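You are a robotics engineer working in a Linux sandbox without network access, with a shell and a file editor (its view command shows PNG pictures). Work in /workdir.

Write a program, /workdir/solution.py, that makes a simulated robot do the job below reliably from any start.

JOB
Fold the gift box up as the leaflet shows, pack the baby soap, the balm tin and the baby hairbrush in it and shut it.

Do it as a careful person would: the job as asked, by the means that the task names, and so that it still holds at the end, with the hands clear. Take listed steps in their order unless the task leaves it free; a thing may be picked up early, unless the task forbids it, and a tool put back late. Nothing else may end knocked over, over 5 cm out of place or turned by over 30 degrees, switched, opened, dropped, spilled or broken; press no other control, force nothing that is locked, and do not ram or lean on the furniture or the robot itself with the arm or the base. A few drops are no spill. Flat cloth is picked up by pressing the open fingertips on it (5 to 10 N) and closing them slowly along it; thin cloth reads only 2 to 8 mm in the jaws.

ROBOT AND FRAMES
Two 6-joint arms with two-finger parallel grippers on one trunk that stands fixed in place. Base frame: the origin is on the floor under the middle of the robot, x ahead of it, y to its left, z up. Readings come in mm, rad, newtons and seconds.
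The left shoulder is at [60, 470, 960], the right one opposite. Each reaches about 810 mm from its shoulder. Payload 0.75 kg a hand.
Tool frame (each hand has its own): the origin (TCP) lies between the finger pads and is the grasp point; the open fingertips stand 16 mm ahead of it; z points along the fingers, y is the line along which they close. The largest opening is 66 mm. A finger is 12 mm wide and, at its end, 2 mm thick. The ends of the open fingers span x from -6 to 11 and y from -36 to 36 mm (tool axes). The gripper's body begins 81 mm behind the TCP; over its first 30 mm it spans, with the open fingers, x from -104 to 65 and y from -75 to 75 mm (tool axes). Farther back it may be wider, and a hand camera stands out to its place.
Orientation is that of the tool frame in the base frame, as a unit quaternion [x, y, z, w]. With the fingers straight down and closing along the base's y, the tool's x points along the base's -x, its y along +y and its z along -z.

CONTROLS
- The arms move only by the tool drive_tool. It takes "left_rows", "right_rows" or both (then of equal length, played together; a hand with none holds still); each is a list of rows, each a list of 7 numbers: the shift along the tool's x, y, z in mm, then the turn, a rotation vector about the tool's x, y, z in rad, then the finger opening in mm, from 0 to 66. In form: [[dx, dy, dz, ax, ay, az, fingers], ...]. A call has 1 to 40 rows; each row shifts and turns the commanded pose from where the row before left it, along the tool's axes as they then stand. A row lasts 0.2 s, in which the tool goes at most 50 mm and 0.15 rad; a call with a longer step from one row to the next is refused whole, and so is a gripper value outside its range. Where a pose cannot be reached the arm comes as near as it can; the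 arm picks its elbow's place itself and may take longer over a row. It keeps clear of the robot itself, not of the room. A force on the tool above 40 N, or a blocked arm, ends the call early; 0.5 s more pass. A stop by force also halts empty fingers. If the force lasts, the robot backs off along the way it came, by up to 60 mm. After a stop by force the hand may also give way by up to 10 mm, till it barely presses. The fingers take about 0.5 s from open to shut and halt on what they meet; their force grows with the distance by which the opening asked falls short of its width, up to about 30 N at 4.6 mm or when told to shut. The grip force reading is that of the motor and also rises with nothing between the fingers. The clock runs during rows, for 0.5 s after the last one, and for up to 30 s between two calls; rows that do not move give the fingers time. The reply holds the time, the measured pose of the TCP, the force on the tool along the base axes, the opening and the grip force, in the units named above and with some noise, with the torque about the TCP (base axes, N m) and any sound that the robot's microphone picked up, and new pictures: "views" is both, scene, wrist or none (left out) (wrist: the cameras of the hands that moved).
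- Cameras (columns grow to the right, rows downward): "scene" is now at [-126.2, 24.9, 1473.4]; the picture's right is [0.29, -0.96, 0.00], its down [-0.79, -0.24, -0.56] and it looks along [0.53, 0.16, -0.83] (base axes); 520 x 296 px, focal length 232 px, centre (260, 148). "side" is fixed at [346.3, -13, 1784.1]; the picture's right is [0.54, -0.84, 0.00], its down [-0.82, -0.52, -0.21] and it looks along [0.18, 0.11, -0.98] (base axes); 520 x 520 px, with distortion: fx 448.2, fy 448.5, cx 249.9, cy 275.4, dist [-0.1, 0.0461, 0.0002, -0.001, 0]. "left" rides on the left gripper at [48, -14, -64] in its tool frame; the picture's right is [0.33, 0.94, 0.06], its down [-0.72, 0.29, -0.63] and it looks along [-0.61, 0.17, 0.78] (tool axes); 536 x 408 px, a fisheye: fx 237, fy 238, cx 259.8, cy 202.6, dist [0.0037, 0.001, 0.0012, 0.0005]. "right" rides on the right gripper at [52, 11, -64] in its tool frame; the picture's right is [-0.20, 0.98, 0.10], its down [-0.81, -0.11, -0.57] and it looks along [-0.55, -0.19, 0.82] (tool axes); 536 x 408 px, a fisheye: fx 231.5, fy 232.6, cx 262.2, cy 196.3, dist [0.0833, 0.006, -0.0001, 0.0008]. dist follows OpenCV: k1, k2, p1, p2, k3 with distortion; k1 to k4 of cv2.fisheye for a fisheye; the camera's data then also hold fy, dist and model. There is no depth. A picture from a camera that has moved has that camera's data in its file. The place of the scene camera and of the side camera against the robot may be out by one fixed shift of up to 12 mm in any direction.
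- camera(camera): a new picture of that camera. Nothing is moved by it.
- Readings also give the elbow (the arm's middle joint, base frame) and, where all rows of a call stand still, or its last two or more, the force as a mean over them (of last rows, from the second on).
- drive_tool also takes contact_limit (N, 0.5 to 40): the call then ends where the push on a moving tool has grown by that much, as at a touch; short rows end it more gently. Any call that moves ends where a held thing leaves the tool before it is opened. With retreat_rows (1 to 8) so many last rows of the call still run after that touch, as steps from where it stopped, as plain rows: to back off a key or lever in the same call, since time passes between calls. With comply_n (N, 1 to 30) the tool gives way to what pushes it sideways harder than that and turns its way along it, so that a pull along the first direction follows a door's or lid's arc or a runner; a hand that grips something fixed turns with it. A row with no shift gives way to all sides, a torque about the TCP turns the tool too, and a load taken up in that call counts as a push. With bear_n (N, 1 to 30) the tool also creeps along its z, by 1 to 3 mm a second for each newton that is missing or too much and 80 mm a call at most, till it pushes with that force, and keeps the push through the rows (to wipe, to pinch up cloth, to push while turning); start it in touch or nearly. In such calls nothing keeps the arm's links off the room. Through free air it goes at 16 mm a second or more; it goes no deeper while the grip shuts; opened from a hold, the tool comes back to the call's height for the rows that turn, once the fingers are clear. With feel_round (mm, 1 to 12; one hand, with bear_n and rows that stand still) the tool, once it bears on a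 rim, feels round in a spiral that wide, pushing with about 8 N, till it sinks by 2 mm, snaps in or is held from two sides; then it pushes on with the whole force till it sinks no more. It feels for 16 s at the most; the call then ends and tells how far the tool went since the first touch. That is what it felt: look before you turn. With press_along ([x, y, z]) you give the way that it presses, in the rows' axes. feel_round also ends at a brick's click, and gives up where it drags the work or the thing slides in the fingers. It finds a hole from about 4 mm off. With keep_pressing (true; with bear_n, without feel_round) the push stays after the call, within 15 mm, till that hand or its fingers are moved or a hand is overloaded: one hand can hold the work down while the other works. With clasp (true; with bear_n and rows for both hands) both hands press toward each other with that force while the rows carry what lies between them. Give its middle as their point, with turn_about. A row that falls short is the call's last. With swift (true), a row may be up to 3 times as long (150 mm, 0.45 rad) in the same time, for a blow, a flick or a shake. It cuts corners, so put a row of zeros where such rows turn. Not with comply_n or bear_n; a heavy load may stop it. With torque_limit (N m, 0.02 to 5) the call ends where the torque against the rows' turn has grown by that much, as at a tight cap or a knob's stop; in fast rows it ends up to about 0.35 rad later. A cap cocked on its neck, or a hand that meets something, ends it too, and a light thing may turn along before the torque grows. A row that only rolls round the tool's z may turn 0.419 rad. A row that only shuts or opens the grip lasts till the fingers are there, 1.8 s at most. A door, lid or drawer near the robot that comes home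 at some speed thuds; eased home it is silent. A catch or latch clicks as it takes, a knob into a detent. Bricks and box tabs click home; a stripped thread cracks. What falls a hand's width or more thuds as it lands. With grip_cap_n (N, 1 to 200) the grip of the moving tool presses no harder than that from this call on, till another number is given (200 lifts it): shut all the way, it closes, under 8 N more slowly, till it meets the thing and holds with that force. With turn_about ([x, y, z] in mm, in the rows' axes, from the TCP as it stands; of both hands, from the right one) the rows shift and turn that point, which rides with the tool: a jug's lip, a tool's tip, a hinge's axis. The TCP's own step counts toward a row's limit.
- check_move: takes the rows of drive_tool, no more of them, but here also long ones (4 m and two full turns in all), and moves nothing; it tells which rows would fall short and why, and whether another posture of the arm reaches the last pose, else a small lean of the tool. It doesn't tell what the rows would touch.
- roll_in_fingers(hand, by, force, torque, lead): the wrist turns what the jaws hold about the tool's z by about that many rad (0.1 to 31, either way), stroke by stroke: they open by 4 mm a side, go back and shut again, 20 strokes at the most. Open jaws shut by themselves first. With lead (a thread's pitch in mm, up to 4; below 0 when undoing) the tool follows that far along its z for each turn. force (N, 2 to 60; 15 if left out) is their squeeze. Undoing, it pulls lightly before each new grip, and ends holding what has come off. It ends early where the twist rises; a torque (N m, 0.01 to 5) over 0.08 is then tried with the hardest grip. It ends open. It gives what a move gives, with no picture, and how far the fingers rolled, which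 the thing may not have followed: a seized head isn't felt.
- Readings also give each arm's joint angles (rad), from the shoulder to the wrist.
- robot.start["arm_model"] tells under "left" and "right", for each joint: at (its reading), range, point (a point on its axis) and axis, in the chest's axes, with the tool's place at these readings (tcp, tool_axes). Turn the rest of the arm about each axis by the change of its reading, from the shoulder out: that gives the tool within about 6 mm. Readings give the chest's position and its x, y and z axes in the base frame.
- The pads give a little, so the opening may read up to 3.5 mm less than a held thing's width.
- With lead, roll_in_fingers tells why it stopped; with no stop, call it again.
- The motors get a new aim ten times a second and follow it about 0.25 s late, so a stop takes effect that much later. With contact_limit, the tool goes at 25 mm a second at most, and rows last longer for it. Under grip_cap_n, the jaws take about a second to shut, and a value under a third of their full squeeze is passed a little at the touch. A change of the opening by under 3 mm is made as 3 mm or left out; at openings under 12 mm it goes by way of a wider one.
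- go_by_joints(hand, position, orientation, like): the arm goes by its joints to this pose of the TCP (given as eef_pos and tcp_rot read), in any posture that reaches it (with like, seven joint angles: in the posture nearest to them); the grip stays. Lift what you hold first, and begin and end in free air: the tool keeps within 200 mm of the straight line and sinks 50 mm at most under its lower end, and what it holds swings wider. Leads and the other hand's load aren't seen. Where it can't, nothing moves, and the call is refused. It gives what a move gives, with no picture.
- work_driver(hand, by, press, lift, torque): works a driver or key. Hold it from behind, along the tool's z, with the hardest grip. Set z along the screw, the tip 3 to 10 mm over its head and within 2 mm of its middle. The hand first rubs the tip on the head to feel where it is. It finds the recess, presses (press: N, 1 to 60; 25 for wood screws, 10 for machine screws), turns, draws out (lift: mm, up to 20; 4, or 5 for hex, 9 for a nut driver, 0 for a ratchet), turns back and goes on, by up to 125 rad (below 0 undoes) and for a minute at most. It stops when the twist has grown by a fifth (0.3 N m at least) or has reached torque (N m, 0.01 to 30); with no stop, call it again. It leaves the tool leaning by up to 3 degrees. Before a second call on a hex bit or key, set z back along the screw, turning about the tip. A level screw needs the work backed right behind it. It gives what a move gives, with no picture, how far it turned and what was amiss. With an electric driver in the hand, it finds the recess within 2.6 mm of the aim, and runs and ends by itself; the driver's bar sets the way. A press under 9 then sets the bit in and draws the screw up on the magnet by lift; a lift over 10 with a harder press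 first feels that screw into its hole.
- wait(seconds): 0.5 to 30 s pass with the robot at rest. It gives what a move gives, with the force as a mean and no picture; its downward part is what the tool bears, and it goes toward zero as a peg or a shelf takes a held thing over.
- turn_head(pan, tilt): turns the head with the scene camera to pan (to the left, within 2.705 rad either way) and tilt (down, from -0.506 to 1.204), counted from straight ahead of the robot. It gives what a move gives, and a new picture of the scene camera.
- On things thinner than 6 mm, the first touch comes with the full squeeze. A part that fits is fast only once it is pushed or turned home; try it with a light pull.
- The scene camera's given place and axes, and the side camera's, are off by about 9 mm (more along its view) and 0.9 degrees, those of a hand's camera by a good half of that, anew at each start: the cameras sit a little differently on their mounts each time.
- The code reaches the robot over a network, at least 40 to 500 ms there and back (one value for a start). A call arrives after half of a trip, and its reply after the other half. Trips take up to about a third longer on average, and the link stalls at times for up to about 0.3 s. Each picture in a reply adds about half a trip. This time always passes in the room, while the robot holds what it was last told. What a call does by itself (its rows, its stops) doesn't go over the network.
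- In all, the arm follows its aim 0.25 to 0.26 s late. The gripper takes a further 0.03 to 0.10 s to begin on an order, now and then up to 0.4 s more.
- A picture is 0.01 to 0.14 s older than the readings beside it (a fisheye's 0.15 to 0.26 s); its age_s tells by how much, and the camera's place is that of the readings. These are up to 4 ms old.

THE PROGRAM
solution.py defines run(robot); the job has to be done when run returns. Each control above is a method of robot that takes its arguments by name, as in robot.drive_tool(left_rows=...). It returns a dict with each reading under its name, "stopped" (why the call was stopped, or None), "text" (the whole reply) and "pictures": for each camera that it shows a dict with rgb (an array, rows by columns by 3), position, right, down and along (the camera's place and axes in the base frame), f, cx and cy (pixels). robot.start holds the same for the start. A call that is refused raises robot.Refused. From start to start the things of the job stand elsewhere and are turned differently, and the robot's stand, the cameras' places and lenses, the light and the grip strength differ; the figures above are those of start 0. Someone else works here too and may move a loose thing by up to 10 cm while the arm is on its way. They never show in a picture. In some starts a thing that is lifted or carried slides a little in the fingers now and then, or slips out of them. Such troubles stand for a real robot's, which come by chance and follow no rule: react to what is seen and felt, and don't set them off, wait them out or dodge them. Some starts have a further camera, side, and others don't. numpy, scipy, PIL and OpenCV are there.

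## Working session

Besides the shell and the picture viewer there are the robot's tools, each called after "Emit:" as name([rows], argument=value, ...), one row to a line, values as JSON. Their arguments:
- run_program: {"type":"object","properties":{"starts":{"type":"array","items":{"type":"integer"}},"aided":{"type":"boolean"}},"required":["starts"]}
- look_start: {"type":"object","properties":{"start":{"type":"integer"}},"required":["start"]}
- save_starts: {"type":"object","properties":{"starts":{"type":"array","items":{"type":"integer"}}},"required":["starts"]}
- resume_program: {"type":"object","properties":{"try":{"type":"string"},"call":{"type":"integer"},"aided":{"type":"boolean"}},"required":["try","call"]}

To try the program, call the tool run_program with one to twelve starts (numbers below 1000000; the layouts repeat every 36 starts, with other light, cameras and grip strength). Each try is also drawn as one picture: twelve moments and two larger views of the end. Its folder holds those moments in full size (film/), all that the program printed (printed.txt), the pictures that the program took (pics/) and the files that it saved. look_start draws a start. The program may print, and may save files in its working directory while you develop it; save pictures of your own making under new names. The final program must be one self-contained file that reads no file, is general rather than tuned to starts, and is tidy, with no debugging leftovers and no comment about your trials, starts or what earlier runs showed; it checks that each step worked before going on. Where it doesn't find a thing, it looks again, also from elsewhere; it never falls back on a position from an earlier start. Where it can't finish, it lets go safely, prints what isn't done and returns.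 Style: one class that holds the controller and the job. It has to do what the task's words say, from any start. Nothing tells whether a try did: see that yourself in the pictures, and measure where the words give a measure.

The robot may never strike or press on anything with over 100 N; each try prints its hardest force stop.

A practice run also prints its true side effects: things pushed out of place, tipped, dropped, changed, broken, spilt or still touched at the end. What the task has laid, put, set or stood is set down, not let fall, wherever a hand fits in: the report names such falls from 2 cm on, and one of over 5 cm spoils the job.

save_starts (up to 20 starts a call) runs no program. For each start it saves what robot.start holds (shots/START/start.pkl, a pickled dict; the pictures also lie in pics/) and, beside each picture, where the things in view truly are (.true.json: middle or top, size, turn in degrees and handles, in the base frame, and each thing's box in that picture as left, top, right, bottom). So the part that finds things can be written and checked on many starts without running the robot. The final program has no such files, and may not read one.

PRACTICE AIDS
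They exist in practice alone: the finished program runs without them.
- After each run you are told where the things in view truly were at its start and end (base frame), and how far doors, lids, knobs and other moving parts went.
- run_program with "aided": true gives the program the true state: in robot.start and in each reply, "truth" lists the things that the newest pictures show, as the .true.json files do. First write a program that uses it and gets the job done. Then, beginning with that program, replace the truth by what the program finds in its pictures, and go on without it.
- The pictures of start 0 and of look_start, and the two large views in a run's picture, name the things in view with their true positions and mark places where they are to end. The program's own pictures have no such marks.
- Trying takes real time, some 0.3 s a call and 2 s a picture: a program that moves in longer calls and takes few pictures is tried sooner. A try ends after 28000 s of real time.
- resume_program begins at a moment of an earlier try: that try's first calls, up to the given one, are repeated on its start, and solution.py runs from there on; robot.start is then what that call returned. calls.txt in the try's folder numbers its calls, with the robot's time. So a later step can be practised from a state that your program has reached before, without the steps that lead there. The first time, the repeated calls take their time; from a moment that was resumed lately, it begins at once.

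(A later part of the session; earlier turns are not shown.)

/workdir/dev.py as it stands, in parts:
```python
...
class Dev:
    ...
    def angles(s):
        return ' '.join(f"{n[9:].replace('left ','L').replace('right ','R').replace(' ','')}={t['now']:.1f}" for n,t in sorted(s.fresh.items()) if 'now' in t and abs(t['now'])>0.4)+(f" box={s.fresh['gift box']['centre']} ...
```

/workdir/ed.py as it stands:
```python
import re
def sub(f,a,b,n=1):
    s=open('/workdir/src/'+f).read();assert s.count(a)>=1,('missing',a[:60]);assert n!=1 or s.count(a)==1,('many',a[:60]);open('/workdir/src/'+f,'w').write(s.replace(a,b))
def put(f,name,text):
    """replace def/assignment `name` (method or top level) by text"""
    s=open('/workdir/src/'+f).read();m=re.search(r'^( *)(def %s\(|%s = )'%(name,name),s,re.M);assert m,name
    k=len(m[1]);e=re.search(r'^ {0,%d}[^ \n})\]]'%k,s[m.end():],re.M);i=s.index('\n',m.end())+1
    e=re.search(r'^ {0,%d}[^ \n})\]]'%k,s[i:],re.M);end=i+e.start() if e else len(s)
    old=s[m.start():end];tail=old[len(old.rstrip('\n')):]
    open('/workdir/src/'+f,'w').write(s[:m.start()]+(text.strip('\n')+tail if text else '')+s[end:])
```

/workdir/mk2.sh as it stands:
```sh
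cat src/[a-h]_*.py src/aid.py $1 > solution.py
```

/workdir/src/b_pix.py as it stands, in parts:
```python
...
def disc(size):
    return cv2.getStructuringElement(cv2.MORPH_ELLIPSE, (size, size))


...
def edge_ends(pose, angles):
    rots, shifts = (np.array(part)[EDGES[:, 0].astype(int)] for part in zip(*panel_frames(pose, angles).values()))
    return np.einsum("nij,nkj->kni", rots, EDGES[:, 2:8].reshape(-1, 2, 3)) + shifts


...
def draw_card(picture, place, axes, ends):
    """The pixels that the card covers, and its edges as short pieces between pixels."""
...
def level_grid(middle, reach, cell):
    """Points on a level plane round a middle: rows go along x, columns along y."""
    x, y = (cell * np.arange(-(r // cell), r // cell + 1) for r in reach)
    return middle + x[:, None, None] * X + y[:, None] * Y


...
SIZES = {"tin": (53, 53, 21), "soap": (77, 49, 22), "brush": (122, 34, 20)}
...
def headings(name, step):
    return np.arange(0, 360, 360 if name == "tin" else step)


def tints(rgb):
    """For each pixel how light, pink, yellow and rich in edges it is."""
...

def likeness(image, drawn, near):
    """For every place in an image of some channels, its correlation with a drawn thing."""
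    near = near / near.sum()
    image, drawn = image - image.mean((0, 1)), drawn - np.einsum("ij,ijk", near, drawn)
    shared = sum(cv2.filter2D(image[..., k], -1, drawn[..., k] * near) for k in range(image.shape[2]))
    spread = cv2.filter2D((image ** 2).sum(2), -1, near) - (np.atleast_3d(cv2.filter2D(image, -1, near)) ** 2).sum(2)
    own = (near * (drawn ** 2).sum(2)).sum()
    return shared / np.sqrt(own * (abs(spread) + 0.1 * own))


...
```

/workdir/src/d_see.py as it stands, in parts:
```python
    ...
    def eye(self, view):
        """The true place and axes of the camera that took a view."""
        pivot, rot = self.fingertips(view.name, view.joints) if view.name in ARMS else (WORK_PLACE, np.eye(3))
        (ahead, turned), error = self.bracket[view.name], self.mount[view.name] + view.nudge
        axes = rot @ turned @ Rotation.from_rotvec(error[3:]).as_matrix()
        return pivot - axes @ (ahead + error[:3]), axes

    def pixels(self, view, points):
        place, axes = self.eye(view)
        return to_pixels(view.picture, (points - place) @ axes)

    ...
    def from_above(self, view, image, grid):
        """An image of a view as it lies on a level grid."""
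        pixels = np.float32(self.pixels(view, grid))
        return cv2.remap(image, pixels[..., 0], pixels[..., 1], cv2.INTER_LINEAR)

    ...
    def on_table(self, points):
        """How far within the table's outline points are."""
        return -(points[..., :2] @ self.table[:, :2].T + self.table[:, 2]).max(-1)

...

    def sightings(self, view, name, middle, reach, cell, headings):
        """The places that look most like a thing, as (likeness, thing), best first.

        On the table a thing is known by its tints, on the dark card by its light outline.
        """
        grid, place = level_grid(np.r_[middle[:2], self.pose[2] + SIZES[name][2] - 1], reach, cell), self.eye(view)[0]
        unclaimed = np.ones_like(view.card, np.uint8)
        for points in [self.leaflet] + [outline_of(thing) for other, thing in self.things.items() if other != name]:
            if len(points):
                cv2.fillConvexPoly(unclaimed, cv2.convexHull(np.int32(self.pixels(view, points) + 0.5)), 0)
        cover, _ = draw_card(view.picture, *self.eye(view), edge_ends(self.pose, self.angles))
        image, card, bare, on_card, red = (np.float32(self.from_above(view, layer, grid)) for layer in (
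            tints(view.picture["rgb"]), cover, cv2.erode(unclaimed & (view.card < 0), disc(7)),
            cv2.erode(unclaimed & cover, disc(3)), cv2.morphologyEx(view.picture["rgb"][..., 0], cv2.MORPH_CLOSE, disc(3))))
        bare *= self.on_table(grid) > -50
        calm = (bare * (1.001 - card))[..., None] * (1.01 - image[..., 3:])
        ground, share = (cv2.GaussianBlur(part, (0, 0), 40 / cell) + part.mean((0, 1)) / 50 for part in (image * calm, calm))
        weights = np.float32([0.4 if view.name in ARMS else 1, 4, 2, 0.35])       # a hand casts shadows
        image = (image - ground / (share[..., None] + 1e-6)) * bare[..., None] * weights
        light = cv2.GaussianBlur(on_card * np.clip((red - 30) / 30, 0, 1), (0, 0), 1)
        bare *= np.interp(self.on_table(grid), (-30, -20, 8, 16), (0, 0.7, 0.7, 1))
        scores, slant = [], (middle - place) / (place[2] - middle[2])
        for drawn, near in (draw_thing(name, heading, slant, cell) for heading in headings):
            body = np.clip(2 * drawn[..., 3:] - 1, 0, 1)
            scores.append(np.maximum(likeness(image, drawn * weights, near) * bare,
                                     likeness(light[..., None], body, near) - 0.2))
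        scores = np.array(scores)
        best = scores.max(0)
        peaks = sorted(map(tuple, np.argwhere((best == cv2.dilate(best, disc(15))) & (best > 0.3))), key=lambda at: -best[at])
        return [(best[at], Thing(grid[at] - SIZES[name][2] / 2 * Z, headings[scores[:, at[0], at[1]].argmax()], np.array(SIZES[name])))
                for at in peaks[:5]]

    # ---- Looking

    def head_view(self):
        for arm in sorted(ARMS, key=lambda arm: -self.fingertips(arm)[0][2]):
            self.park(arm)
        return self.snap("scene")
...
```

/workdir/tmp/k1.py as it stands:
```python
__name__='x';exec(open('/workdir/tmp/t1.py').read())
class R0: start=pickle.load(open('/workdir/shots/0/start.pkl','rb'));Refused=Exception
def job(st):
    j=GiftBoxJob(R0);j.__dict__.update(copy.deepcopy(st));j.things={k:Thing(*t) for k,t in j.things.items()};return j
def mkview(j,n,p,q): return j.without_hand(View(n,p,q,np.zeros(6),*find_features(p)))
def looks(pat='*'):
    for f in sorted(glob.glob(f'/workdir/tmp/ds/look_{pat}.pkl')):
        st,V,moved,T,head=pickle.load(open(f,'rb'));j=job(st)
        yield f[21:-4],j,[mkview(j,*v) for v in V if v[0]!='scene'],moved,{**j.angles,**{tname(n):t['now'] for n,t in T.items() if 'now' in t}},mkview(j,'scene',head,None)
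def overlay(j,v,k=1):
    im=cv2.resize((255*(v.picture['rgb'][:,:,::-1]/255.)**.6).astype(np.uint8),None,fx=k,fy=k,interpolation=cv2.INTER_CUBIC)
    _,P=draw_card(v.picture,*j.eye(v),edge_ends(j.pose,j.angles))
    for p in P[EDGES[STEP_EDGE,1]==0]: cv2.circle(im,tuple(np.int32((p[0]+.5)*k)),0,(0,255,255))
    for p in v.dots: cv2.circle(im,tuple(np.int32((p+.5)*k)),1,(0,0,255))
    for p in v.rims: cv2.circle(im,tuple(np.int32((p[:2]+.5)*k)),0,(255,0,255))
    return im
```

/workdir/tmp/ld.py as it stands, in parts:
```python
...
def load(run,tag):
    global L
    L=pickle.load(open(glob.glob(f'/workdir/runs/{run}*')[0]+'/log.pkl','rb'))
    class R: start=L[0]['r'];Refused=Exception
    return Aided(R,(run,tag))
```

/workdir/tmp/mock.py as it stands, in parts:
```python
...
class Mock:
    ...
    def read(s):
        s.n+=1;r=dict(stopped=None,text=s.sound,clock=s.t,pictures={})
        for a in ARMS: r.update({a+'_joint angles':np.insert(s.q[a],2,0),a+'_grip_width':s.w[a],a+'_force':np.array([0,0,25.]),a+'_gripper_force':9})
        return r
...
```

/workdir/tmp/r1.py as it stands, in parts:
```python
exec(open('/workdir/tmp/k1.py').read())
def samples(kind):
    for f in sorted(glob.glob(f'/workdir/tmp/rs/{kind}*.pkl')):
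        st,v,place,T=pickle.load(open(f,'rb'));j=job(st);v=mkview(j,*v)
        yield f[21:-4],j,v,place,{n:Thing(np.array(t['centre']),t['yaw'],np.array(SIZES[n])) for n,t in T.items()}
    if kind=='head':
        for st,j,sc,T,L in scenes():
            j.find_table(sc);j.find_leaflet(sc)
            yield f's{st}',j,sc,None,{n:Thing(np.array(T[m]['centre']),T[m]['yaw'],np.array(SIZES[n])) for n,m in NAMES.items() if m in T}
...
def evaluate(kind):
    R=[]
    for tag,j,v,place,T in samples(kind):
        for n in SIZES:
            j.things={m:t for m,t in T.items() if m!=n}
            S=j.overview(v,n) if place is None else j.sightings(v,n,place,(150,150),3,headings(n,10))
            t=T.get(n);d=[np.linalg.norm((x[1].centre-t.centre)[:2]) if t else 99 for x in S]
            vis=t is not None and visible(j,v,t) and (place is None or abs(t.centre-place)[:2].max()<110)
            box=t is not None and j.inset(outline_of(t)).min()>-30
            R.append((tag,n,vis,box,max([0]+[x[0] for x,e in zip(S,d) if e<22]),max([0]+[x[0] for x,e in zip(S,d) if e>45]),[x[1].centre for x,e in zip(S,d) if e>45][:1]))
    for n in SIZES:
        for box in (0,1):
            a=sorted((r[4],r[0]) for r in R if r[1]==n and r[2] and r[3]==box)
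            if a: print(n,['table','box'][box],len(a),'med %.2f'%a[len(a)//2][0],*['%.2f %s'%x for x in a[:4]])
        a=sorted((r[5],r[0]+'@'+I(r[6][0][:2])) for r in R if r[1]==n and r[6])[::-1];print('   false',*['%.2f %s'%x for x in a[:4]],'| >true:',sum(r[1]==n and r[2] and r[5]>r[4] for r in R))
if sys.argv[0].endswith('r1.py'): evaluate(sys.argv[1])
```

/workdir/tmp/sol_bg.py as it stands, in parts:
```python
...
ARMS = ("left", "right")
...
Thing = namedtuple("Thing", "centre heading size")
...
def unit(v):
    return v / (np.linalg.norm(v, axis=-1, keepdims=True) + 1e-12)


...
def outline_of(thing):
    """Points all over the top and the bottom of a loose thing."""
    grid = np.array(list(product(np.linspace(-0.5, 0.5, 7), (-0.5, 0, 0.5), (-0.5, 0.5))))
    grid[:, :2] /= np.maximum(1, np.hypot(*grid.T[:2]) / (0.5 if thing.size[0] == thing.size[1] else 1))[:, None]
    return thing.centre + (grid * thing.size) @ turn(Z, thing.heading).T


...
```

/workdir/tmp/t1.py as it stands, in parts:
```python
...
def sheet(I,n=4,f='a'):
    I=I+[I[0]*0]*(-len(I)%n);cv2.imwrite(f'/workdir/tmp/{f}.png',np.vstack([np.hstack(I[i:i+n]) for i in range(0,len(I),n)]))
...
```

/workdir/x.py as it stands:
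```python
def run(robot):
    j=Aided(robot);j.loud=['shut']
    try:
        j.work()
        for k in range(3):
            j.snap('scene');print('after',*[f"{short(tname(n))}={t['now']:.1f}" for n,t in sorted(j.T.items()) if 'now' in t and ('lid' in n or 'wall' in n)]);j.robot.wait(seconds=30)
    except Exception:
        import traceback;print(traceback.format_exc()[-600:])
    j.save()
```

```bash
cd /workdir && export OMP_NUM_THREADS=1 && cat > tmp/e1.py <<'E'
import sys;sys.path.insert(0,'/workdir')
from ed import *
sub('b_pix.py','''def likeness(image, drawn, near):''','''def edge_field(image, faint):
    """For each pixel a vector at twice the angle of its edge, of unit length where that is neither faint nor tangled."""
    down, right = np.gradient(image, axis=(0, 1))
    parts = np.stack([right ** 2 - down ** 2, 2 * right * down, right ** 2 + down ** 2], 2).sum(3)
    parts = cv2.GaussianBlur(parts, (0, 0), 0.7)
    return parts[..., :2] / (parts[..., 2:] + faint ** 2)


def correlate(image, drawn):
    return sum(cv2.filter2D(image[..., k], -1, drawn[..., k], borderType=cv2.BORDER_CONSTANT) for k in range(image.shape[2]))


def likeness(image, drawn, near):''')
sub('b_pix.py','''    shared = sum(cv2.filter2D(image[..., k], -1, drawn[..., k] * near) for k in range(image.shape[2]))
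''','')
sub('b_pix.py','return shared / np.sqrt','return correlate(image, drawn * near[..., None]) / np.sqrt')
put('d_see.py','sightings','''
    def sightings(self, view, name, middle, reach, cell, headings):
        """The places that look most like a thing, as (likeness, thing), best first.

        A thing is known by its outline, and by its tints on the table or by being light on the dark card.
        """
        grid, place = level_grid(np.r_[middle[:2], self.pose[2] + SIZES[name][2] - 1], reach, cell), self.eye(view)[0]
        unclaimed = np.ones_like(view.card, np.uint8)
        for points in [self.leaflet] + [outline_of(thing) for other, thing in self.things.items() if other != name]:
            if len(points):
                cv2.fillConvexPoly(unclaimed, cv2.convexHull(np.int32(self.pixels(view, points) + 0.5)), 0)
        if view.name in self.blind:
            unclaimed &= cv2.erode(self.blind[view.name], disc(13)) == 0
        cover, _ = draw_card(view.picture, *self.eye(view), edge_ends(self.pose, self.angles))
        image, card, bare, on_card, red = (np.float32(np.atleast_3d(self.from_above(view, layer, grid))) for layer in (
            tints(view.picture["rgb"]), cover, cv2.erode(unclaimed & (view.card < 0), disc(7)),
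            cv2.erode(unclaimed & cover, disc(3)), cv2.morphologyEx(view.picture["rgb"][..., 0], cv2.MORPH_CLOSE, disc(3))))
        footing = self.on_table(grid)
        bare[footing < -50] = 0
        calm = bare * (1.001 - card) * (1.01 - image[..., 3:])
        ground, share = (cv2.GaussianBlur(part, (0, 0), 40 / cell) + part.mean((0, 1)) / 50 for part in (image * calm, calm))
        light = cv2.GaussianBlur(np.clip((red - 30) / 30, 0, 1), (0, 0), 1)[..., None]
        field = np.where(on_card, edge_field(light, 0.015 * cell), bare * edge_field(image[..., :3], FAINT * cell))
        weights = np.float32([0.4 if view.name in ARMS else 1, 4, 2, 0.35])       # a hand casts shadows
        image = (image - ground / (share[..., None] + 1e-6)) * bare * weights
        scores, slant = [], (middle - place) / (place[2] - middle[2])
        for drawn, near in (draw_thing(name, heading, slant, cell) for heading in headings):
            body = np.clip(2 * drawn[..., 3:] - 1, 0, 1)
            outline = edge_field(body, 1)
            colour = np.maximum(likeness(image, drawn * weights, near) * bare[..., 0], likeness(light * on_card, body, near) - 0.2)
            scores.append((1 - SHAPE) * colour + SHAPE * correlate(field, outline) / np.linalg.norm(outline, axis=2).sum())
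        scores = np.array(scores)
        best = scores.max(0) * np.interp(footing, (-30, -20, 8, 16), (0, 0.7, 0.7, 1))
        peaks = sorted(map(tuple, np.argwhere((best == cv2.dilate(best, disc(15))) & (best > 0.25))), key=lambda at: -best[at])
        return [(best[at], Thing(grid[at] - SIZES[name][2] / 2 * Z, headings[scores[:, at[0], at[1]].argmax()], np.array(SIZES[name])))
                for at in peaks[:5]]
''')
E
python3 tmp/e1.py; sh mk2.sh x.py; sed -i "s/^if sys.argv\[0\].endswith('r1.py'): evaluate/if sys.argv[0].endswith('r1.py'): exec(';'.join(sys.argv[2:]));evaluate/" tmp/r1.py; (time python3 tmp/r1.py hand FAINT=.004 SHAPE=.6) > tmp/o1.txt 2>&1 & python3 tmp/r1.py head FAINT=.004 SHAPE=.5; wait; cat tmp/o1.txt
```

```text
tin table 118 med 0.67 0.52 s1001 0.54 s36 0.54 s50001 0.55 s26
tin box 6 med 0.29 0.00 098_108_1320 0.00 098_75_1164 0.00 098_86_1282 0.29 098_108_1274
   false 0.55 s6@596,240 0.36 s20@716,-68 0.36 s1001@628,-152 0.36 s21@728,-112 | >true: 2
soap table 108 med 0.68 0.53 s11 0.54 098_79_0724 0.54 098_79_1050 0.54 098_79_1084
soap box 11 med 0.53 0.00 098_108_1274 0.00 098_108_1320 0.00 098_75_1164 0.00 098_86_1329
   false 0.56 s41@776,-404 0.42 s70@772,-452 0.42 s24@472,-516 0.42 098_75_1089@388,36 | >true: 4
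brush table 90 med 0.62 0.00 098_81_0385 0.00 098_81_0750 0.34 s29 0.43 s39
brush box 9 med 0.43 0.00 098_108_1320 0.00 098_75_1164 0.00 098_86_1329 0.41 098_81_0953
   false 0.59 096_3_0870@476,228 0.57 098_86_1329@664,-568 0.55 s70@744,-448 0.54 098_86_0059@660,-568 | >true: 5
tin table 23 med 0.66 0.42 098_81_1322 0.47 098_81_0995 0.51 098_81_1571 0.51 098_81_1162
tin box 3 med 0.85 0.84 098_108_1252 0.85 098_75_1125 0.86 098_86_1259
   false 0.53 098_81_1478@436,71 0.52 098_81_1027@504,248 0.48 098_81_1261@429,181 0.47 098_81_1687@695,335 | >true: 0
soap table 14 med 0.68 0.00 098_79_0077 0.57 098_75_1072 0.58 098_79_1061 0.63 098_79_1190
soap box 16 med 0.75 0.67 098_81_1347 0.69 098_81_0991 0.71 098_81_1021 0.71 098_81_1718
   false 0.56 098_81_1261@417,175 0.48 098_81_1478@448,68 0.46 098_79_1106@782,-534 0.46 098_79_1229@442,-532 | >true: 1
brush table 22 med 0.60 0.54 098_81_1501 0.54 098_81_1527 0.56 098_81_1571 0.57 098_81_0935
brush box 21 med 0.79 0.68 098_81_1347 0.71 098_81_1187 0.72 098_81_0962 0.72 098_81_0991
   false 0.57 098_81_1590@534,27 0.56 098_81_1347@532,10 0.56 098_79_1130@523,51 0.56 098_79_1148@604,-566 | >true: 0

real	2m51.969s
user	2m47.473s
sys	0m1.830s
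```

```bash
cd /workdir && export OMP_NUM_THREADS=1 && cat > tmp/r2.py <<'E'
exec(open('/workdir/tmp/r1.py').read())
Im=[]
for a in sys.argv[1:]:
    tag,at=a.split('@');st,v,place,T=pickle.load(open(glob.glob(f'/workdir/tmp/rs/*_{tag}.pkl')[0],'rb'));j=job(st);v=mkview(j,*v)
    c=np.r_[T[at]['centre'][:2] if at in T else eval(at),j.pose[2]+20];g=level_grid(c,(75,75),1);im=j.from_above(v,v.picture['rgb'],g)[...,::-1].copy()
    cov=j.from_above(v,draw_card(v.picture,*j.eye(v),edge_ends(j.pose,j.angles))[0],g);im[cov!=cv2.erode(cov,disc(3))]=(0,0,255)
    g=level_grid(c,(75,75),3);f=edge_field(j.from_above(v,tints(v.picture['rgb']),g)[...,:3],.012)
    h=cv2.cvtColor(np.uint8(np.dstack([np.degrees(np.arctan2(f[...,1],f[...,0]))%360/2,0*f[...,0]+255,255*np.linalg.norm(f,axis=2)])),cv2.COLOR_HSV2BGR)
    Im.append(np.vstack([im,cv2.resize(h,im.shape[:2],interpolation=0)]))
sheet(Im,8)
E
python3 tmp/r2.py 098_81_1322@tin 098_81_0995@tin 098_81_1571@tin 098_81_1478@436,71 098_81_1027@504,248 098_81_1261@417,175 098_79_0077@soap 098_75_1072@soap 098_81_1590@534,27 098_79_1130@523,51 098_79_1148@604,-566 098_81_1501@brush 096_3_0870@476,228 098_86_0059@660,-568 098_81_0385@brush 098_79_1106@782,-534
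```

```text
(no output)
```

View /workdir/tmp/a.png

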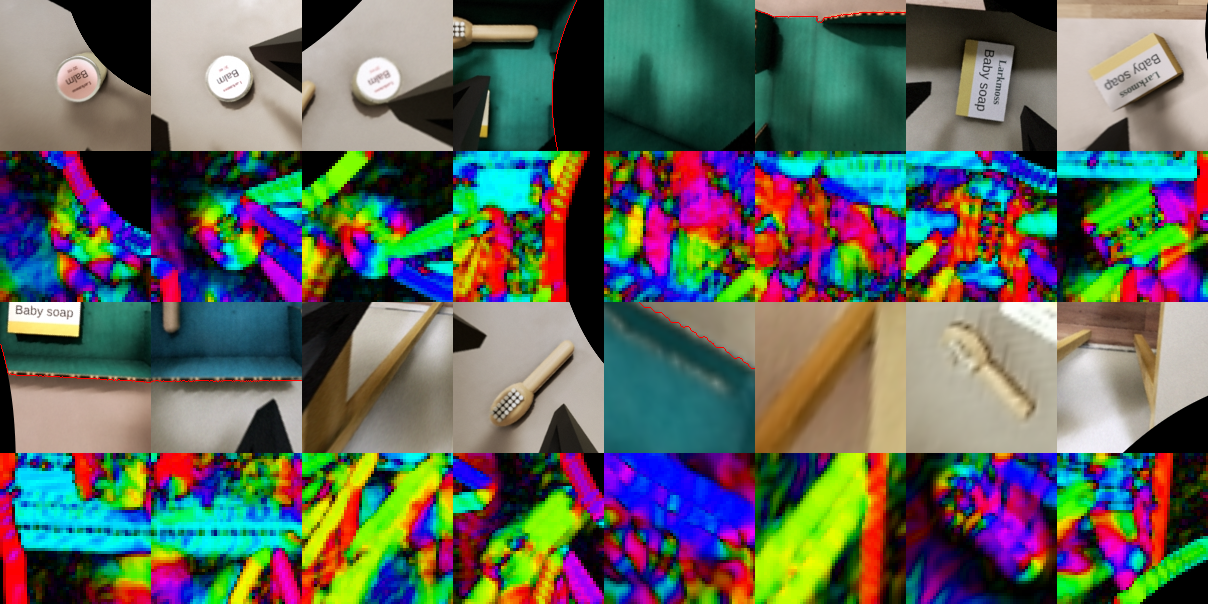

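```bash
cd /workdir && export OMP_NUM_THREADS=1 && cat > tmp/e1.py <<'E'
import sys;sys.path.insert(0,'/workdir')
from ed import *
sub('b_pix.py','''def likeness(image, drawn, near):''','''def outline_match(field, body):
    """For every place in an edge field, how well it follows a body's outline. Parallel lines count for nothing."""
    outline = edge_field(body, 1)
    weight = np.linalg.norm(outline, axis=2, keepdims=True)
    balanced = outline - weight * outline.sum((0, 1)) / weight.sum()
    return correlate(field, balanced) / (unit(outline) * balanced).sum()


def likeness(image, drawn, near):''')
put('d_see.py','sightings','''
    def cues(self, view, name, grid, cell):
        """On a level grid: the tints against the table, what is light on the card, and the edges of both."""
        free = np.ones_like(view.card, np.uint8)
        for points in [self.leaflet] + [outline_of(thing) for other, thing in self.things.items() if other != name]:
            if len(points):
                cv2.fillConvexPoly(free, cv2.convexHull(np.int32(self.pixels(view, points) + 0.5)), 0)
        if view.name in self.blind:
            free &= cv2.erode(self.blind[view.name], disc(13)) == 0
        cover, _ = draw_card(view.picture, *self.eye(view), edge_ends(self.pose, self.angles))
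        red, green, _ = cv2.split(cv2.morphologyEx(np.float32(view.picture["rgb"]), cv2.MORPH_CLOSE, disc(3)))
        light = cv2.GaussianBlur(np.clip((red - 0.55 * green - 6) / 18, 0, 1), (0, 0), 1)
        image, light, table, card = (np.float32(np.atleast_3d(self.from_above(view, layer, grid))) for layer in (
            tints(view.picture["rgb"]), light, cv2.erode(free & (light > 0.2), disc(7)), cv2.erode(free & cover, disc(3))))
        table[self.on_table(grid) < -50] = 0
        calm = table * (1.001 - card) * (1.01 - image[..., 3:])
        ground, share = (cv2.GaussianBlur(part, (0, 0), 40 / cell) + part.mean((0, 1)) / 50 for part in (image * calm, calm))
        field = np.where(card, edge_field(light, 0.015 * cell), table * edge_field(image[..., :3], FAINT * cell))
        return (image - ground / (share[..., None] + 1e-6)) * table, light * card, field

    def sightings(self, view, name, middle, reach, cell, headings):
        """The places that look most like a thing in colour and outline, as (likeness, thing), best first."""
        grid, place = level_grid(np.r_[middle[:2], self.pose[2] + SIZES[name][2] - 1], reach, cell), self.eye(view)[0]
        image, light, field = self.cues(view, name, grid, cell)
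        weights = np.float32([0.4 if view.name in ARMS else 1, 4, 2, 0.35])       # a hand casts shadows
        scores, slant = [], (middle - place) / (place[2] - middle[2])
        for drawn, near in (draw_thing(name, heading, slant, cell) for heading in headings):
            body = np.clip(2 * drawn[..., 3:] - 1, 0, 1)
            colour = np.maximum(likeness(image * weights, drawn * weights, near), likeness(light, body, near) - 0.2)
            scores.append((1 - SHAPE) * colour + SHAPE * outline_match(field, body))
        scores = np.array(scores)
        best = scores.max(0) * np.interp(self.on_table(grid), (-30, -20, 8, 16), (0, 0.7, 0.7, 1))
        peaks = sorted(map(tuple, np.argwhere((best == cv2.dilate(best, disc(15))) & (best > 0.25))), key=lambda at: -best[at])
        return [(best[at], Thing(grid[at] - SIZES[name][2] / 2 * Z, headings[scores[:, at[0], at[1]].argmax()], np.array(SIZES[name])))
                for at in peaks[:5]]
''')
s=open('/workdir/tmp/r1.py').read()
s=s.replace("            t=T.get(n);","            if place is not None: S=[y for x in S[:2] for y in j.sightings(v,n,x[1].centre,(90,90),1.5,x[1].heading+np.arange(-6,7,3))[:1]]\n            t=T.get(n);")
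s=s.replace("        yield f[21:-4],j,v,place,","        if j.angles['lid']>30: continue\n        yield f[21:-4],j,v,place,")
open('/workdir/tmp/r1.py','w').write(s)
E
python3 tmp/e1.py; sh mk2.sh x.py; (time python3 tmp/r1.py hand FAINT=.004 SHAPE=.6) > tmp/o1.txt 2>&1 & python3 tmp/r1.py head FAINT=.004 SHAPE=.5; wait; cat tmp/o1.txt
```

```text
tin table 118 med 0.68 0.53 s26 0.53 s50001 0.54 s36 0.55 s1001
tin box 4 med 0.00 0.00 098_108_1274 0.00 098_75_1164 0.00 098_86_1282 0.56 098_108_1243
   false 0.49 s6@600,236 0.42 s4@608,44 0.40 s15@604,-28 0.39 s9@736,88 | >true: 2
soap table 108 med 0.67 0.50 098_79_1050 0.50 098_79_1084 0.51 098_79_1281 0.51 098_79_0724
soap box 9 med 0.75 0.00 098_108_1274 0.31 098_75_1164 0.61 098_108_1243 0.70 098_108_1214
   false 0.56 s41@776,-404 0.44 s4@680,188 0.43 s3@732,252 0.42 s5@748,-428 | >true: 1
brush table 90 med 0.52 0.00 098_81_0059 0.35 s29 0.38 s1 0.39 s39
brush box 7 med 0.62 0.00 098_75_1164 0.60 098_108_1214 0.61 098_108_1243 0.62 098_108_1186
   false 0.53 s16@552,120 0.48 s6@628,236 0.43 s13@688,-448 0.42 s24@716,-448 | >true: 3
tin table 23 med 0.72 0.48 098_81_1322 0.50 098_81_0966 0.52 098_81_1571 0.53 098_81_0995
tin box 3 med 0.86 0.86 098_86_1259 0.86 098_75_1125 0.86 098_108_1252
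   false 0.44 098_81_1687@700,338 0.42 098_81_1584@634,449 0.42 098_81_1040@701,337 0.39 098_81_1602@632,84 | >true: 0
soap table 14 med 0.78 0.52 098_79_0077 0.62 098_79_1190 0.62 098_79_1061 0.69 098_75_1072
soap box 16 med 0.86 0.74 098_86_1229 0.78 098_108_1223 0.80 098_75_1125 0.80 098_75_1098
   false 0.54 098_86_1144@406,-561 0.43 098_79_1229@419,-527 0.42 098_79_1181@736,-542 0.42 098_79_1142@742,-544 | >true: 0
brush table 22 med 0.68 0.55 098_81_1527 0.55 098_81_1533 0.58 098_81_1577 0.59 098_81_1501
brush box 21 med 0.79 0.74 098_86_1259 0.77 098_81_1187 0.78 098_81_1347 0.78 098_81_0991
   false 0.51 098_81_0995@462,-157 0.49 098_81_1533@494,-271 0.46 098_79_1106@769,-522 0.44 098_81_1546@708,518 | >true: 0

real	4m26.390s
user	4m20.357s
sys	0m3.648s
```

```bash
cd /workdir && ls && wc -l src/*.py && cat mk2.sh x.py && cat src/d_see.py
```

```text
cal.py
dev.py
dev2.py
dry.py
e1.py
e10.py
e11.py
e12.py
e2.py
e3.py
e4.py
e5.py
e6.py
e7.py
e8.py
e9.py
ed.py
fl.sh
kin.py
lib0.py
mk.sh
mk2.sh
out.txt
pics
pr.sh
runs
shots
show.py
solution.py
src
start0
tmp
vis.py
x.py
x0.py
x2.py
   265 src/a_geom.py
    73 src/aid.py
   255 src/b_pix.py
   284 src/c_ctrl.py
   288 src/d_see.py
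   337 src/e_fold.py
    90 src/f_slide.py
   191 src/g_pack.py
   124 src/h_job.py
  1907 total
cat src/[a-h]_*.py src/aid.py $1 > solution.py
def run(robot):
    j=Aided(robot);j.loud=['shut']
    try:
        j.work()
        for k in range(3):
            j.snap('scene');print('after',*[f"{short(tname(n))}={t['now']:.1f}" for n,t in sorted(j.T.items()) if 'now' in t and ('lid' in n or 'wall' in n)]);j.robot.wait(seconds=30)
    except Exception:
        import traceback;print(traceback.format_exc()[-600:])
    j.save()

    # ---- Fitting the box and the arms to pictures

    def snap(self, name):
        self.reading = self.robot.wait(seconds=0.5)
        return self.view_of(name, self.robot.camera(camera=name)["pictures"][name])

    def view_of(self, name, picture):
        joints = self.joints(name) if name in ARMS else None
        if name not in self.bracket:
            tcp, rot = forward(name, joints)[:2] if name in ARMS else (WORK_PLACE - TIP, np.eye(3))
            axes, self.lens[name] = camera_axes(picture), {key: value for key, value in picture.items() if key != "rgb"}
            self.bracket[name] = (tcp + rot @ TIP - picture["position"]) @ axes, rot.T @ axes
        return self.without_hand(View(name, picture, joints, np.zeros(6), *find_features(picture)))

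    def without_hand(self, view):
        if view.name not in self.blind:
            return view
        rims, dots = (found[sample(self.blind[view.name], found) == 0] for found in (view.rims, view.dots))
        return view._replace(rims=rims, dots=dots)

    def eye(self, view):
        """The true place and axes of the camera that took a view."""
        pivot, rot = self.fingertips(view.name, view.joints) if view.name in ARMS else (WORK_PLACE, np.eye(3))
        (ahead, turned), error = self.bracket[view.name], self.mount[view.name] + view.nudge
        axes = rot @ turned @ Rotation.from_rotvec(error[3:]).as_matrix()
        return pivot - axes @ (ahead + error[:3]), axes

    def pixels(self, view, points):
        place, axes = self.eye(view)
        return to_pixels(view.picture, (points - place) @ axes)

    def find_fingers(self, arm, views):
        """What is dark in all of a hand's views is the hand, and tells where the camera sits against the fingers."""
        light = np.percentile([view.picture["rgb"].max(2) for view in views], 80, axis=0)
        light = cv2.GaussianBlur(light, (0, 0), 0.7)
        dark = cv2.morphologyEx(np.uint8(light < 62), cv2.MORPH_OPEN, disc(3))
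        rims, picture, (ahead, axes) = find_rims(dark, light), views[0].picture, self.bracket[arm]
        self.blind[arm] = cv2.dilate(cv2.morphologyEx(dark, cv2.MORPH_CLOSE, disc(31)), disc(13))
        for gate in (50, 35, 20, 10, 6, 4, 4):
            points, normals = finger_outline(picture, TIP - axes @ (ahead + self.mount[arm][:3]), axes)

            def seen(shift):
                return to_pixels(picture, (points - TIP) @ axes + ahead + shift)

            tree = cKDTree(rims * [1, 1, 2 * gate, 2 * gate])
            gap, near = tree.query(np.c_[seen(self.mount[arm][:3]), 2 * gate * normals])
            self.mount[arm][:3] = least_squares(
                lambda shift: np.r_[((seen(shift) - rims[near, :2]) * normals).sum(1)[gap < gate], shift / 10],
                self.mount[arm][:3], loss="cauchy", f_scale=gate / 5).x
        return (gap < gate).mean()

    def match(self, views, gate):
        ends = edge_ends(self.pose, self.angles)
        return [match_card(view, *self.eye(view), ends, gate) for view in views]

    def misses(self, views, matches):
        ends = edge_ends(self.pose, self.angles)
        return np.concatenate([off_edges(view, *self.eye(view), ends[:, edges], rays)
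                               for view, (rays, edges) in zip(views, matches)])

    def support(self, views, gate=3.0):
        """How many rims and dots the card explains as it is believed to be."""
        return np.exp(-2 * (self.misses(views, self.match(views, gate)) / gate) ** 2).sum()

    def fit(self, views, unknowns, gates):
        """Gauss-Newton steps with narrowing gates. An unknown is its holder and key, its expected value and its spread."""
        count = len(unknowns)
        unknowns = unknowns + [(view.nudge, k, 0, NUDGE[k]) for view in views for k in range(6)]
        for gate in gates:
            matches = self.match(views, gate)
            misses, slopes = self.misses(views, matches), []
            for together in [[unknown] for unknown in unknowns[:count]] + [unknowns[count + k::6] for k in range(6)]:
                for holder, key, _, spread in together:
                    holder[key] += spread / 1000
                slopes.append(1000 * (self.misses(views, matches) - misses))
                for holder, key, _, spread in together:
                    holder[key] -= spread / 1000
            slopes, cuts = np.array(slopes).T, np.cumsum([len(rays) for rays, _ in matches])[:-1]
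            slopes = np.hstack([slopes[:, :count], block_diag(*np.split(slopes[:, count:], cuts))])
            weighted = slopes.T / ((gate / 3) ** 2 + misses ** 2)
            strain = np.array([(holder[key] - expected) / spread for holder, key, expected, spread in unknowns])
            doubt = np.linalg.inv(weighted @ slopes + np.eye(len(unknowns)))
            for (holder, key, _, spread), step in zip(unknowns, doubt @ (weighted @ misses + strain)):
                holder[key] -= spread * step
        return np.sqrt(np.diag(doubt))[:count] * [unknown[3] for unknown in unknowns[:count]]

    def pose_unknowns(self, spread, height=0.01):
        return [(self.pose, k, self.pose[k], s) for k, s in enumerate((spread, spread, height, spread / 200))]

    def arm_unknowns(self):
        unknowns = [(self.mount["scene"], k, 0, s) for k, s in enumerate((15, 15, 15, 0.015, 0.015, 0.015))]
        for arm in ARMS:
            unknowns += [(self.offsets[arm], k, 0, np.radians(s)) for k, s in enumerate((1, 0.6, 0.6, 3, 3, 4))]
            unknowns += [(self.shift[arm], k, 0, s) for k, s in enumerate((12, 4, 3))]
            unknowns += [(self.mount[arm], k, 0, 0.008) for k in (3, 4, 5)]
        return unknowns

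    # ---- Finding things on the table

    def from_above(self, view, image, grid):
        """An image of a view as it lies on a level grid."""
        pixels = np.float32(self.pixels(view, grid))
        return cv2.remap(image, pixels[..., 0], pixels[..., 1], cv2.INTER_LINEAR)

    def find_box(self, view, *guesses):
        """Search the table for the box's outline as the head sees it, folded as believed or as one of the guesses."""
        middle, found = np.array([450, 150, self.pose[2]]), []
        grid = level_grid(middle, (420, 780), 4)
        card = self.from_above(view, view.card, grid)
        for yaw, guess in product(np.radians(np.arange(-80, 81, 5)), ({}, *guesses)):
            if not guesses or abs(yaw - self.pose[3]) < 0.4:
                cover, _ = draw_card(view.picture, *self.eye(view), edge_ends([*middle, yaw], self.angles | guess))
                shape = self.from_above(view, np.float32(cover), grid)
                _, score, _, at = cv2.minMaxLoc(cv2.filter2D(card, -1, shape, borderType=cv2.BORDER_CONSTANT))
                found.append((score, shape.sum(), self.angles | guess, *grid[at[::-1]][:2], yaw))
        score, area, self.angles, *self.pose[[0, 1, 3]] = max(found, key=lambda f: f[0])
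        self.fit([view], self.pose_unknowns(30), (8, 5, 3, 2, 2))
        return score / area

    def find_table(self, view):
        """The near and side edges of the table: round the box and round the largest stretch that shows no edges."""
        light = np.log(np.float32(view.picture["rgb"]) + 20)
        edges = np.linalg.norm(cv2.GaussianBlur(light, (0, 0), 1) - cv2.GaussianBlur(light, (0, 0), 2), axis=2)
        grid = level_grid(np.array([400, 0, self.pose[2]]), (180, 620), 4)
        calm = np.uint8(self.from_above(view, cv2.GaussianBlur(edges, (0, 0), 1.2) + (view.card >= 0), grid) < 0.026)
        _, parts = cv2.connectedComponents(cv2.erode(calm, disc(11), borderValue=0))
        largest = np.bincount(parts[(parts > 0) & (abs(grid[..., 1]) < 400)]).argmax()
        card = edge_ends(self.pose, self.angles)[0]
        points = np.vstack([grid[cv2.dilate(np.uint8(parts == largest), disc(19)) > 0], card - 15 * unit(card - self.pose[:3])])
        sides = ConvexHull(points[:, :2]).equations
        self.table = sides[sides[:, 0] < 0.35]

    def on_table(self, points):
        """How far within the table's outline points are."""
        return -(points[..., :2] @ self.table[:, :2].T + self.table[:, 2]).max(-1)

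    def find_leaflet(self, view):
        """Where the leaflet stands, from the two large green drawings that are side by side at its foot."""
        place, axes = self.eye(view)
        cover, _ = draw_card(view.picture, place, axes, edge_ends(self.pose, self.angles))
        count, parts = cv2.connectedComponents(np.uint8((view.card > 0) & (cv2.dilate(cover, disc(7)) == 0)))
        rays = [to_rays(view.picture, np.argwhere(parts == k)[:, ::-1]) @ axes.T for k in range(1, count)]
        patches = [place + r * (self.pose[2] - place[2]) / r[:, 2:] for r in rays]
        patches = sorted((p for p in patches if np.linalg.norm(p[0] - self.pose[:3]) < 800), key=len)[-2:]
        if len(patches) == 2:
            middle, across = (patches[0].mean(0) + patches[1].mean(0)) / 2, patches[0].mean(0) - patches[1].mean(0)
            back = unit(np.cross(Z, across) * (np.cross(Z, across) @ (middle - place)))
            foot = middle + back * (((np.vstack(patches) - middle) @ back).min() - 12)
            grid = product((0, 40), np.linspace(-1.1, 1.1, 22), np.linspace(0, 270, 13))
            self.leaflet = foot + np.array(list(grid)) @ [back, across, Z + 0.1 * back]

    def cues(self, view, name, grid, cell):
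        """On a level grid: the tints against the table, what is light on the card, and the edges of both."""
        free = np.ones_like(view.card, np.uint8)
        for points in [self.leaflet] + [outline_of(thing) for other, thing in self.things.items() if other != name]:
            if len(points):
                cv2.fillConvexPoly(free, cv2.convexHull(np.int32(self.pixels(view, points) + 0.5)), 0)
        if view.name in self.blind:
            free &= cv2.erode(self.blind[view.name], disc(13)) == 0
        cover, _ = draw_card(view.picture, *self.eye(view), edge_ends(self.pose, self.angles))
        red, green, _ = cv2.split(cv2.morphologyEx(np.float32(view.picture["rgb"]), cv2.MORPH_CLOSE, disc(3)))
        light = cv2.GaussianBlur(np.clip((red - 0.55 * green - 6) / 18, 0, 1), (0, 0), 1)
        image, light, table, card = (np.float32(np.atleast_3d(self.from_above(view, layer, grid))) for layer in (
            tints(view.picture["rgb"]), light, cv2.erode(free & (light > 0.2), disc(7)), cv2.erode(free & cover, disc(3))))
        table[self.on_table(grid) < -50] = 0
        calm = table * (1.001 - card) * (1.01 - image[..., 3:])
        ground, share = (cv2.GaussianBlur(part, (0, 0), 40 / cell) + part.mean((0, 1)) / 50 for part in (image * calm, calm))
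        field = np.where(card, edge_field(light, 0.015 * cell), table * edge_field(image[..., :3], FAINT * cell))
        return (image - ground / (share[..., None] + 1e-6)) * table, light * card, field

    def sightings(self, view, name, middle, reach, cell, headings):
        """The places that look most like a thing in colour and outline, as (likeness, thing), best first."""
        grid, place = level_grid(np.r_[middle[:2], self.pose[2] + SIZES[name][2] - 1], reach, cell), self.eye(view)[0]
        image, light, field = self.cues(view, name, grid, cell)
        weights = np.float32([0.4 if view.name in ARMS else 1, 4, 2, 0.35])       # a hand casts shadows
        scores, slant = [], (middle - place) / (place[2] - middle[2])
        for drawn, near in (draw_thing(name, heading, slant, cell) for heading in headings):
            body = np.clip(2 * drawn[..., 3:] - 1, 0, 1)
            colour = np.maximum(likeness(image * weights, drawn * weights, near), likeness(light, body, near) - 0.2)
            scores.append((1 - SHAPE) * colour + SHAPE * outline_match(field, body))
        scores = np.array(scores)
        best = scores.max(0) * np.interp(self.on_table(grid), (-30, -20, 8, 16), (0, 0.7, 0.7, 1))
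        peaks = sorted(map(tuple, np.argwhere((best == cv2.dilate(best, disc(15))) & (best > 0.25))), key=lambda at: -best[at])
        return [(best[at], Thing(grid[at] - SIZES[name][2] / 2 * Z, headings[scores[:, at[0], at[1]].argmax()], np.array(SIZES[name])))
                for at in peaks[:5]]

    # ---- Looking

    def head_view(self):
        for arm in sorted(ARMS, key=lambda arm: -self.fingertips(arm)[0][2]):
            self.park(arm)
        return self.snap("scene")

    def in_sight(self, arm, directions):
        """Whether directions in a tool's axes are in its camera's picture, clear of the open fingers."""
        (ahead, axes), lens = self.bracket[arm], self.lens[arm]
        eye, off = TIP - axes @ (ahead + self.mount[arm][:3]), to_pixels(lens, directions @ axes) - [lens["cx"], lens["cy"]]
        at = eye + directions * (12 - eye[0]) / np.minimum(directions[..., :1], -0.001)
        clear = (at[..., 2] > 14) | (abs(at[..., 1]) < np.interp(at[..., 2], (-55, 10), (0, 24)))
        return clear & (abs(off[..., 1]) < 182) & (np.linalg.norm(off, axis=-1) < 240)

    def outlooks(self, arm, eyes, points, weights=None):
        """Options for holding an open hand's camera at one of these (cost, place), by how many points it sees."""
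        options = []
        for own, eye in eyes:
            shares = np.average(self.in_sight(arm, unit(points - eye) @ ANY_TURNS), 1, weights)
            options += [(own + cost / 2 + 20 * (1 - share), [Way(eye + rot @ EYE_TO_TIP, rot, 66.0)], None)
                        for rot, cost, share in zip(ANY_TURNS, ANY_COSTS, shares) if share > 0.3]
        return self.rate(arm, options, self.standing())

    def hand_view(self, eye, points, weights=None):
        """A picture of points from about this place, by whichever hand suits."""
        eyes = [(np.hypot(x, y) / 12, np.add(eye, (x, y, 0))) for x, y in product((-90, -45, 0, 45), (-70, 0, 70))]
        best = [(cost + 2 * self.parked(arm), arm, option[1][0])
                for arm in ARMS for cost, option, _ in self.outlooks(arm, eyes, points, weights)[:1]]
        if not best:
            raise Setback("no hand can look there")
        _, arm, way = min(best)
        self.park(OTHER[arm])
        self.reach(arm, way)
        return self.snap(arm)

    def calibrate(self, count, heights):
        """Look at the flat box in unlike postures, to learn how the arms and cameras differ from their readings."""
        views = [self.head_view()]
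        self.find_box(views[0])
        before, outline = self.pose.copy(), edge_ends(np.zeros(4), self.angles)[0]
        eyes = self.in_box(np.array(list(product((300, 390, 480), range(-150, 351, 100), self.pose[2] + np.array(heights)))))
        eyes = [(np.hypot(eye[0], eye[1] - 60) / 80, eye) for eye in eyes]
        for arm in ARMS:
            costs, _, postures = zip(*self.outlooks(arm, eyes, outline[::6]))
            costs, postures, apart, own = np.array(costs), np.vstack(postures), 3.0, []
            for _ in range(count):
                q = postures[np.argmax(apart - costs / 6)]
                apart = np.minimum(apart, np.linalg.norm((postures - q) * [3, 3, 2, 1, 1.5, 0.7], axis=1))
                self.forget_lag(arm, np.r_[18:24])
                self.travel(arm, q, 66.0)
                self.learn_lag(arm)
                own.append(self.snap(arm))
            self.park(arm)
            self.find_fingers(arm, own)
            views += map(self.without_hand, own)
        self.find_box(self.head_view())
        if np.linalg.norm(self.pose - before) > 5:
            raise Setback("the box was moved")
        self.fit(views, self.pose_unknowns(30, 30) + self.arm_unknowns(), (80, 70, 60, 45, 30, 20, 12, 8, 5, 3, 3))
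        for arm in ARMS:
            if np.median([self.support([view]) for view in views if view.name == arm]) < 40:
                raise Setback("a hand's pictures do not fit the box")

    def scan(self, views, guesses):
        """Set some hinges to the one of these guesses that explains the views best."""
        def merit(guess):
            self.angles.update(guess)
            return self.support(views, 4) - 0.03 * sum(abs(guess[name] - before[name]) for name in guess)

        before = dict(self.angles)
        self.angles.update(max(guesses, key=merit))

    def look(self, *moved):
        """Find the box, and measure its pose and its hinges, of which the named ones may be anywhere."""
        head, before = self.head_view(), self.pose.copy()
        self.find_box(head, *ROUGH_GUESSES.get(moved[:1], ()))
        poses = [before] + [self.pose.copy()] * bool(np.linalg.norm((self.pose - before) * [1, 1, 1, 200]) > 8)
        self.pose, name = poses[-1].copy(), moved[0] if moved else "left side"
        rot, shift = panel_frames(np.zeros(4), self.angles)[PANELS[name].parent]
        out, along = unit(PANELS[name].hinge), abs(PANELS[name].axis)
        crease = shift + rot @ (PANELS[name].hinge + along * np.r_[np.mean(PANELS[name].outline, 0), 0])
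        points = edge_points(edge_ends(np.zeros(4), self.angles))[::14]
        weights = np.exp(-(np.linalg.norm(points - crease - 30 * out, axis=1) / 120) ** 2) + 0.05
        above = np.r_[crease[:2], 195 + max(0, points[:, 2].max() - 80)]
        self.measure([head] + [self.hand_view(above + by, points, weights) for by in (-80 * out, 25 * out - 60 * along)], poses, moved)
        self.check_contents()
        self.find_things(head)

    def measure(self, views, poses, moved):
        before, found = self.angles, []
        for self.pose in poses:
            self.angles = dict(before)
            self.fit(views, self.pose_unknowns(8), (20, 12, 7, 4))
            for name in moved + moved[:-1]:
                self.scan(views, GUESSES[name])
            free = {hinge for name in moved for hinge in GUESSES[name][0]}
            hinges = [(self.angles, name, self.angles[name], 5 if name in free else 2.5) for name in free | set(self.standing())]
            self.fit(views, self.pose_unknowns(4) + hinges, (8, 6, 4, 3, 2))
            found.append((self.support(views), self.pose, self.angles))
        _, self.pose, self.angles = max(found, key=lambda f: f[0])
```

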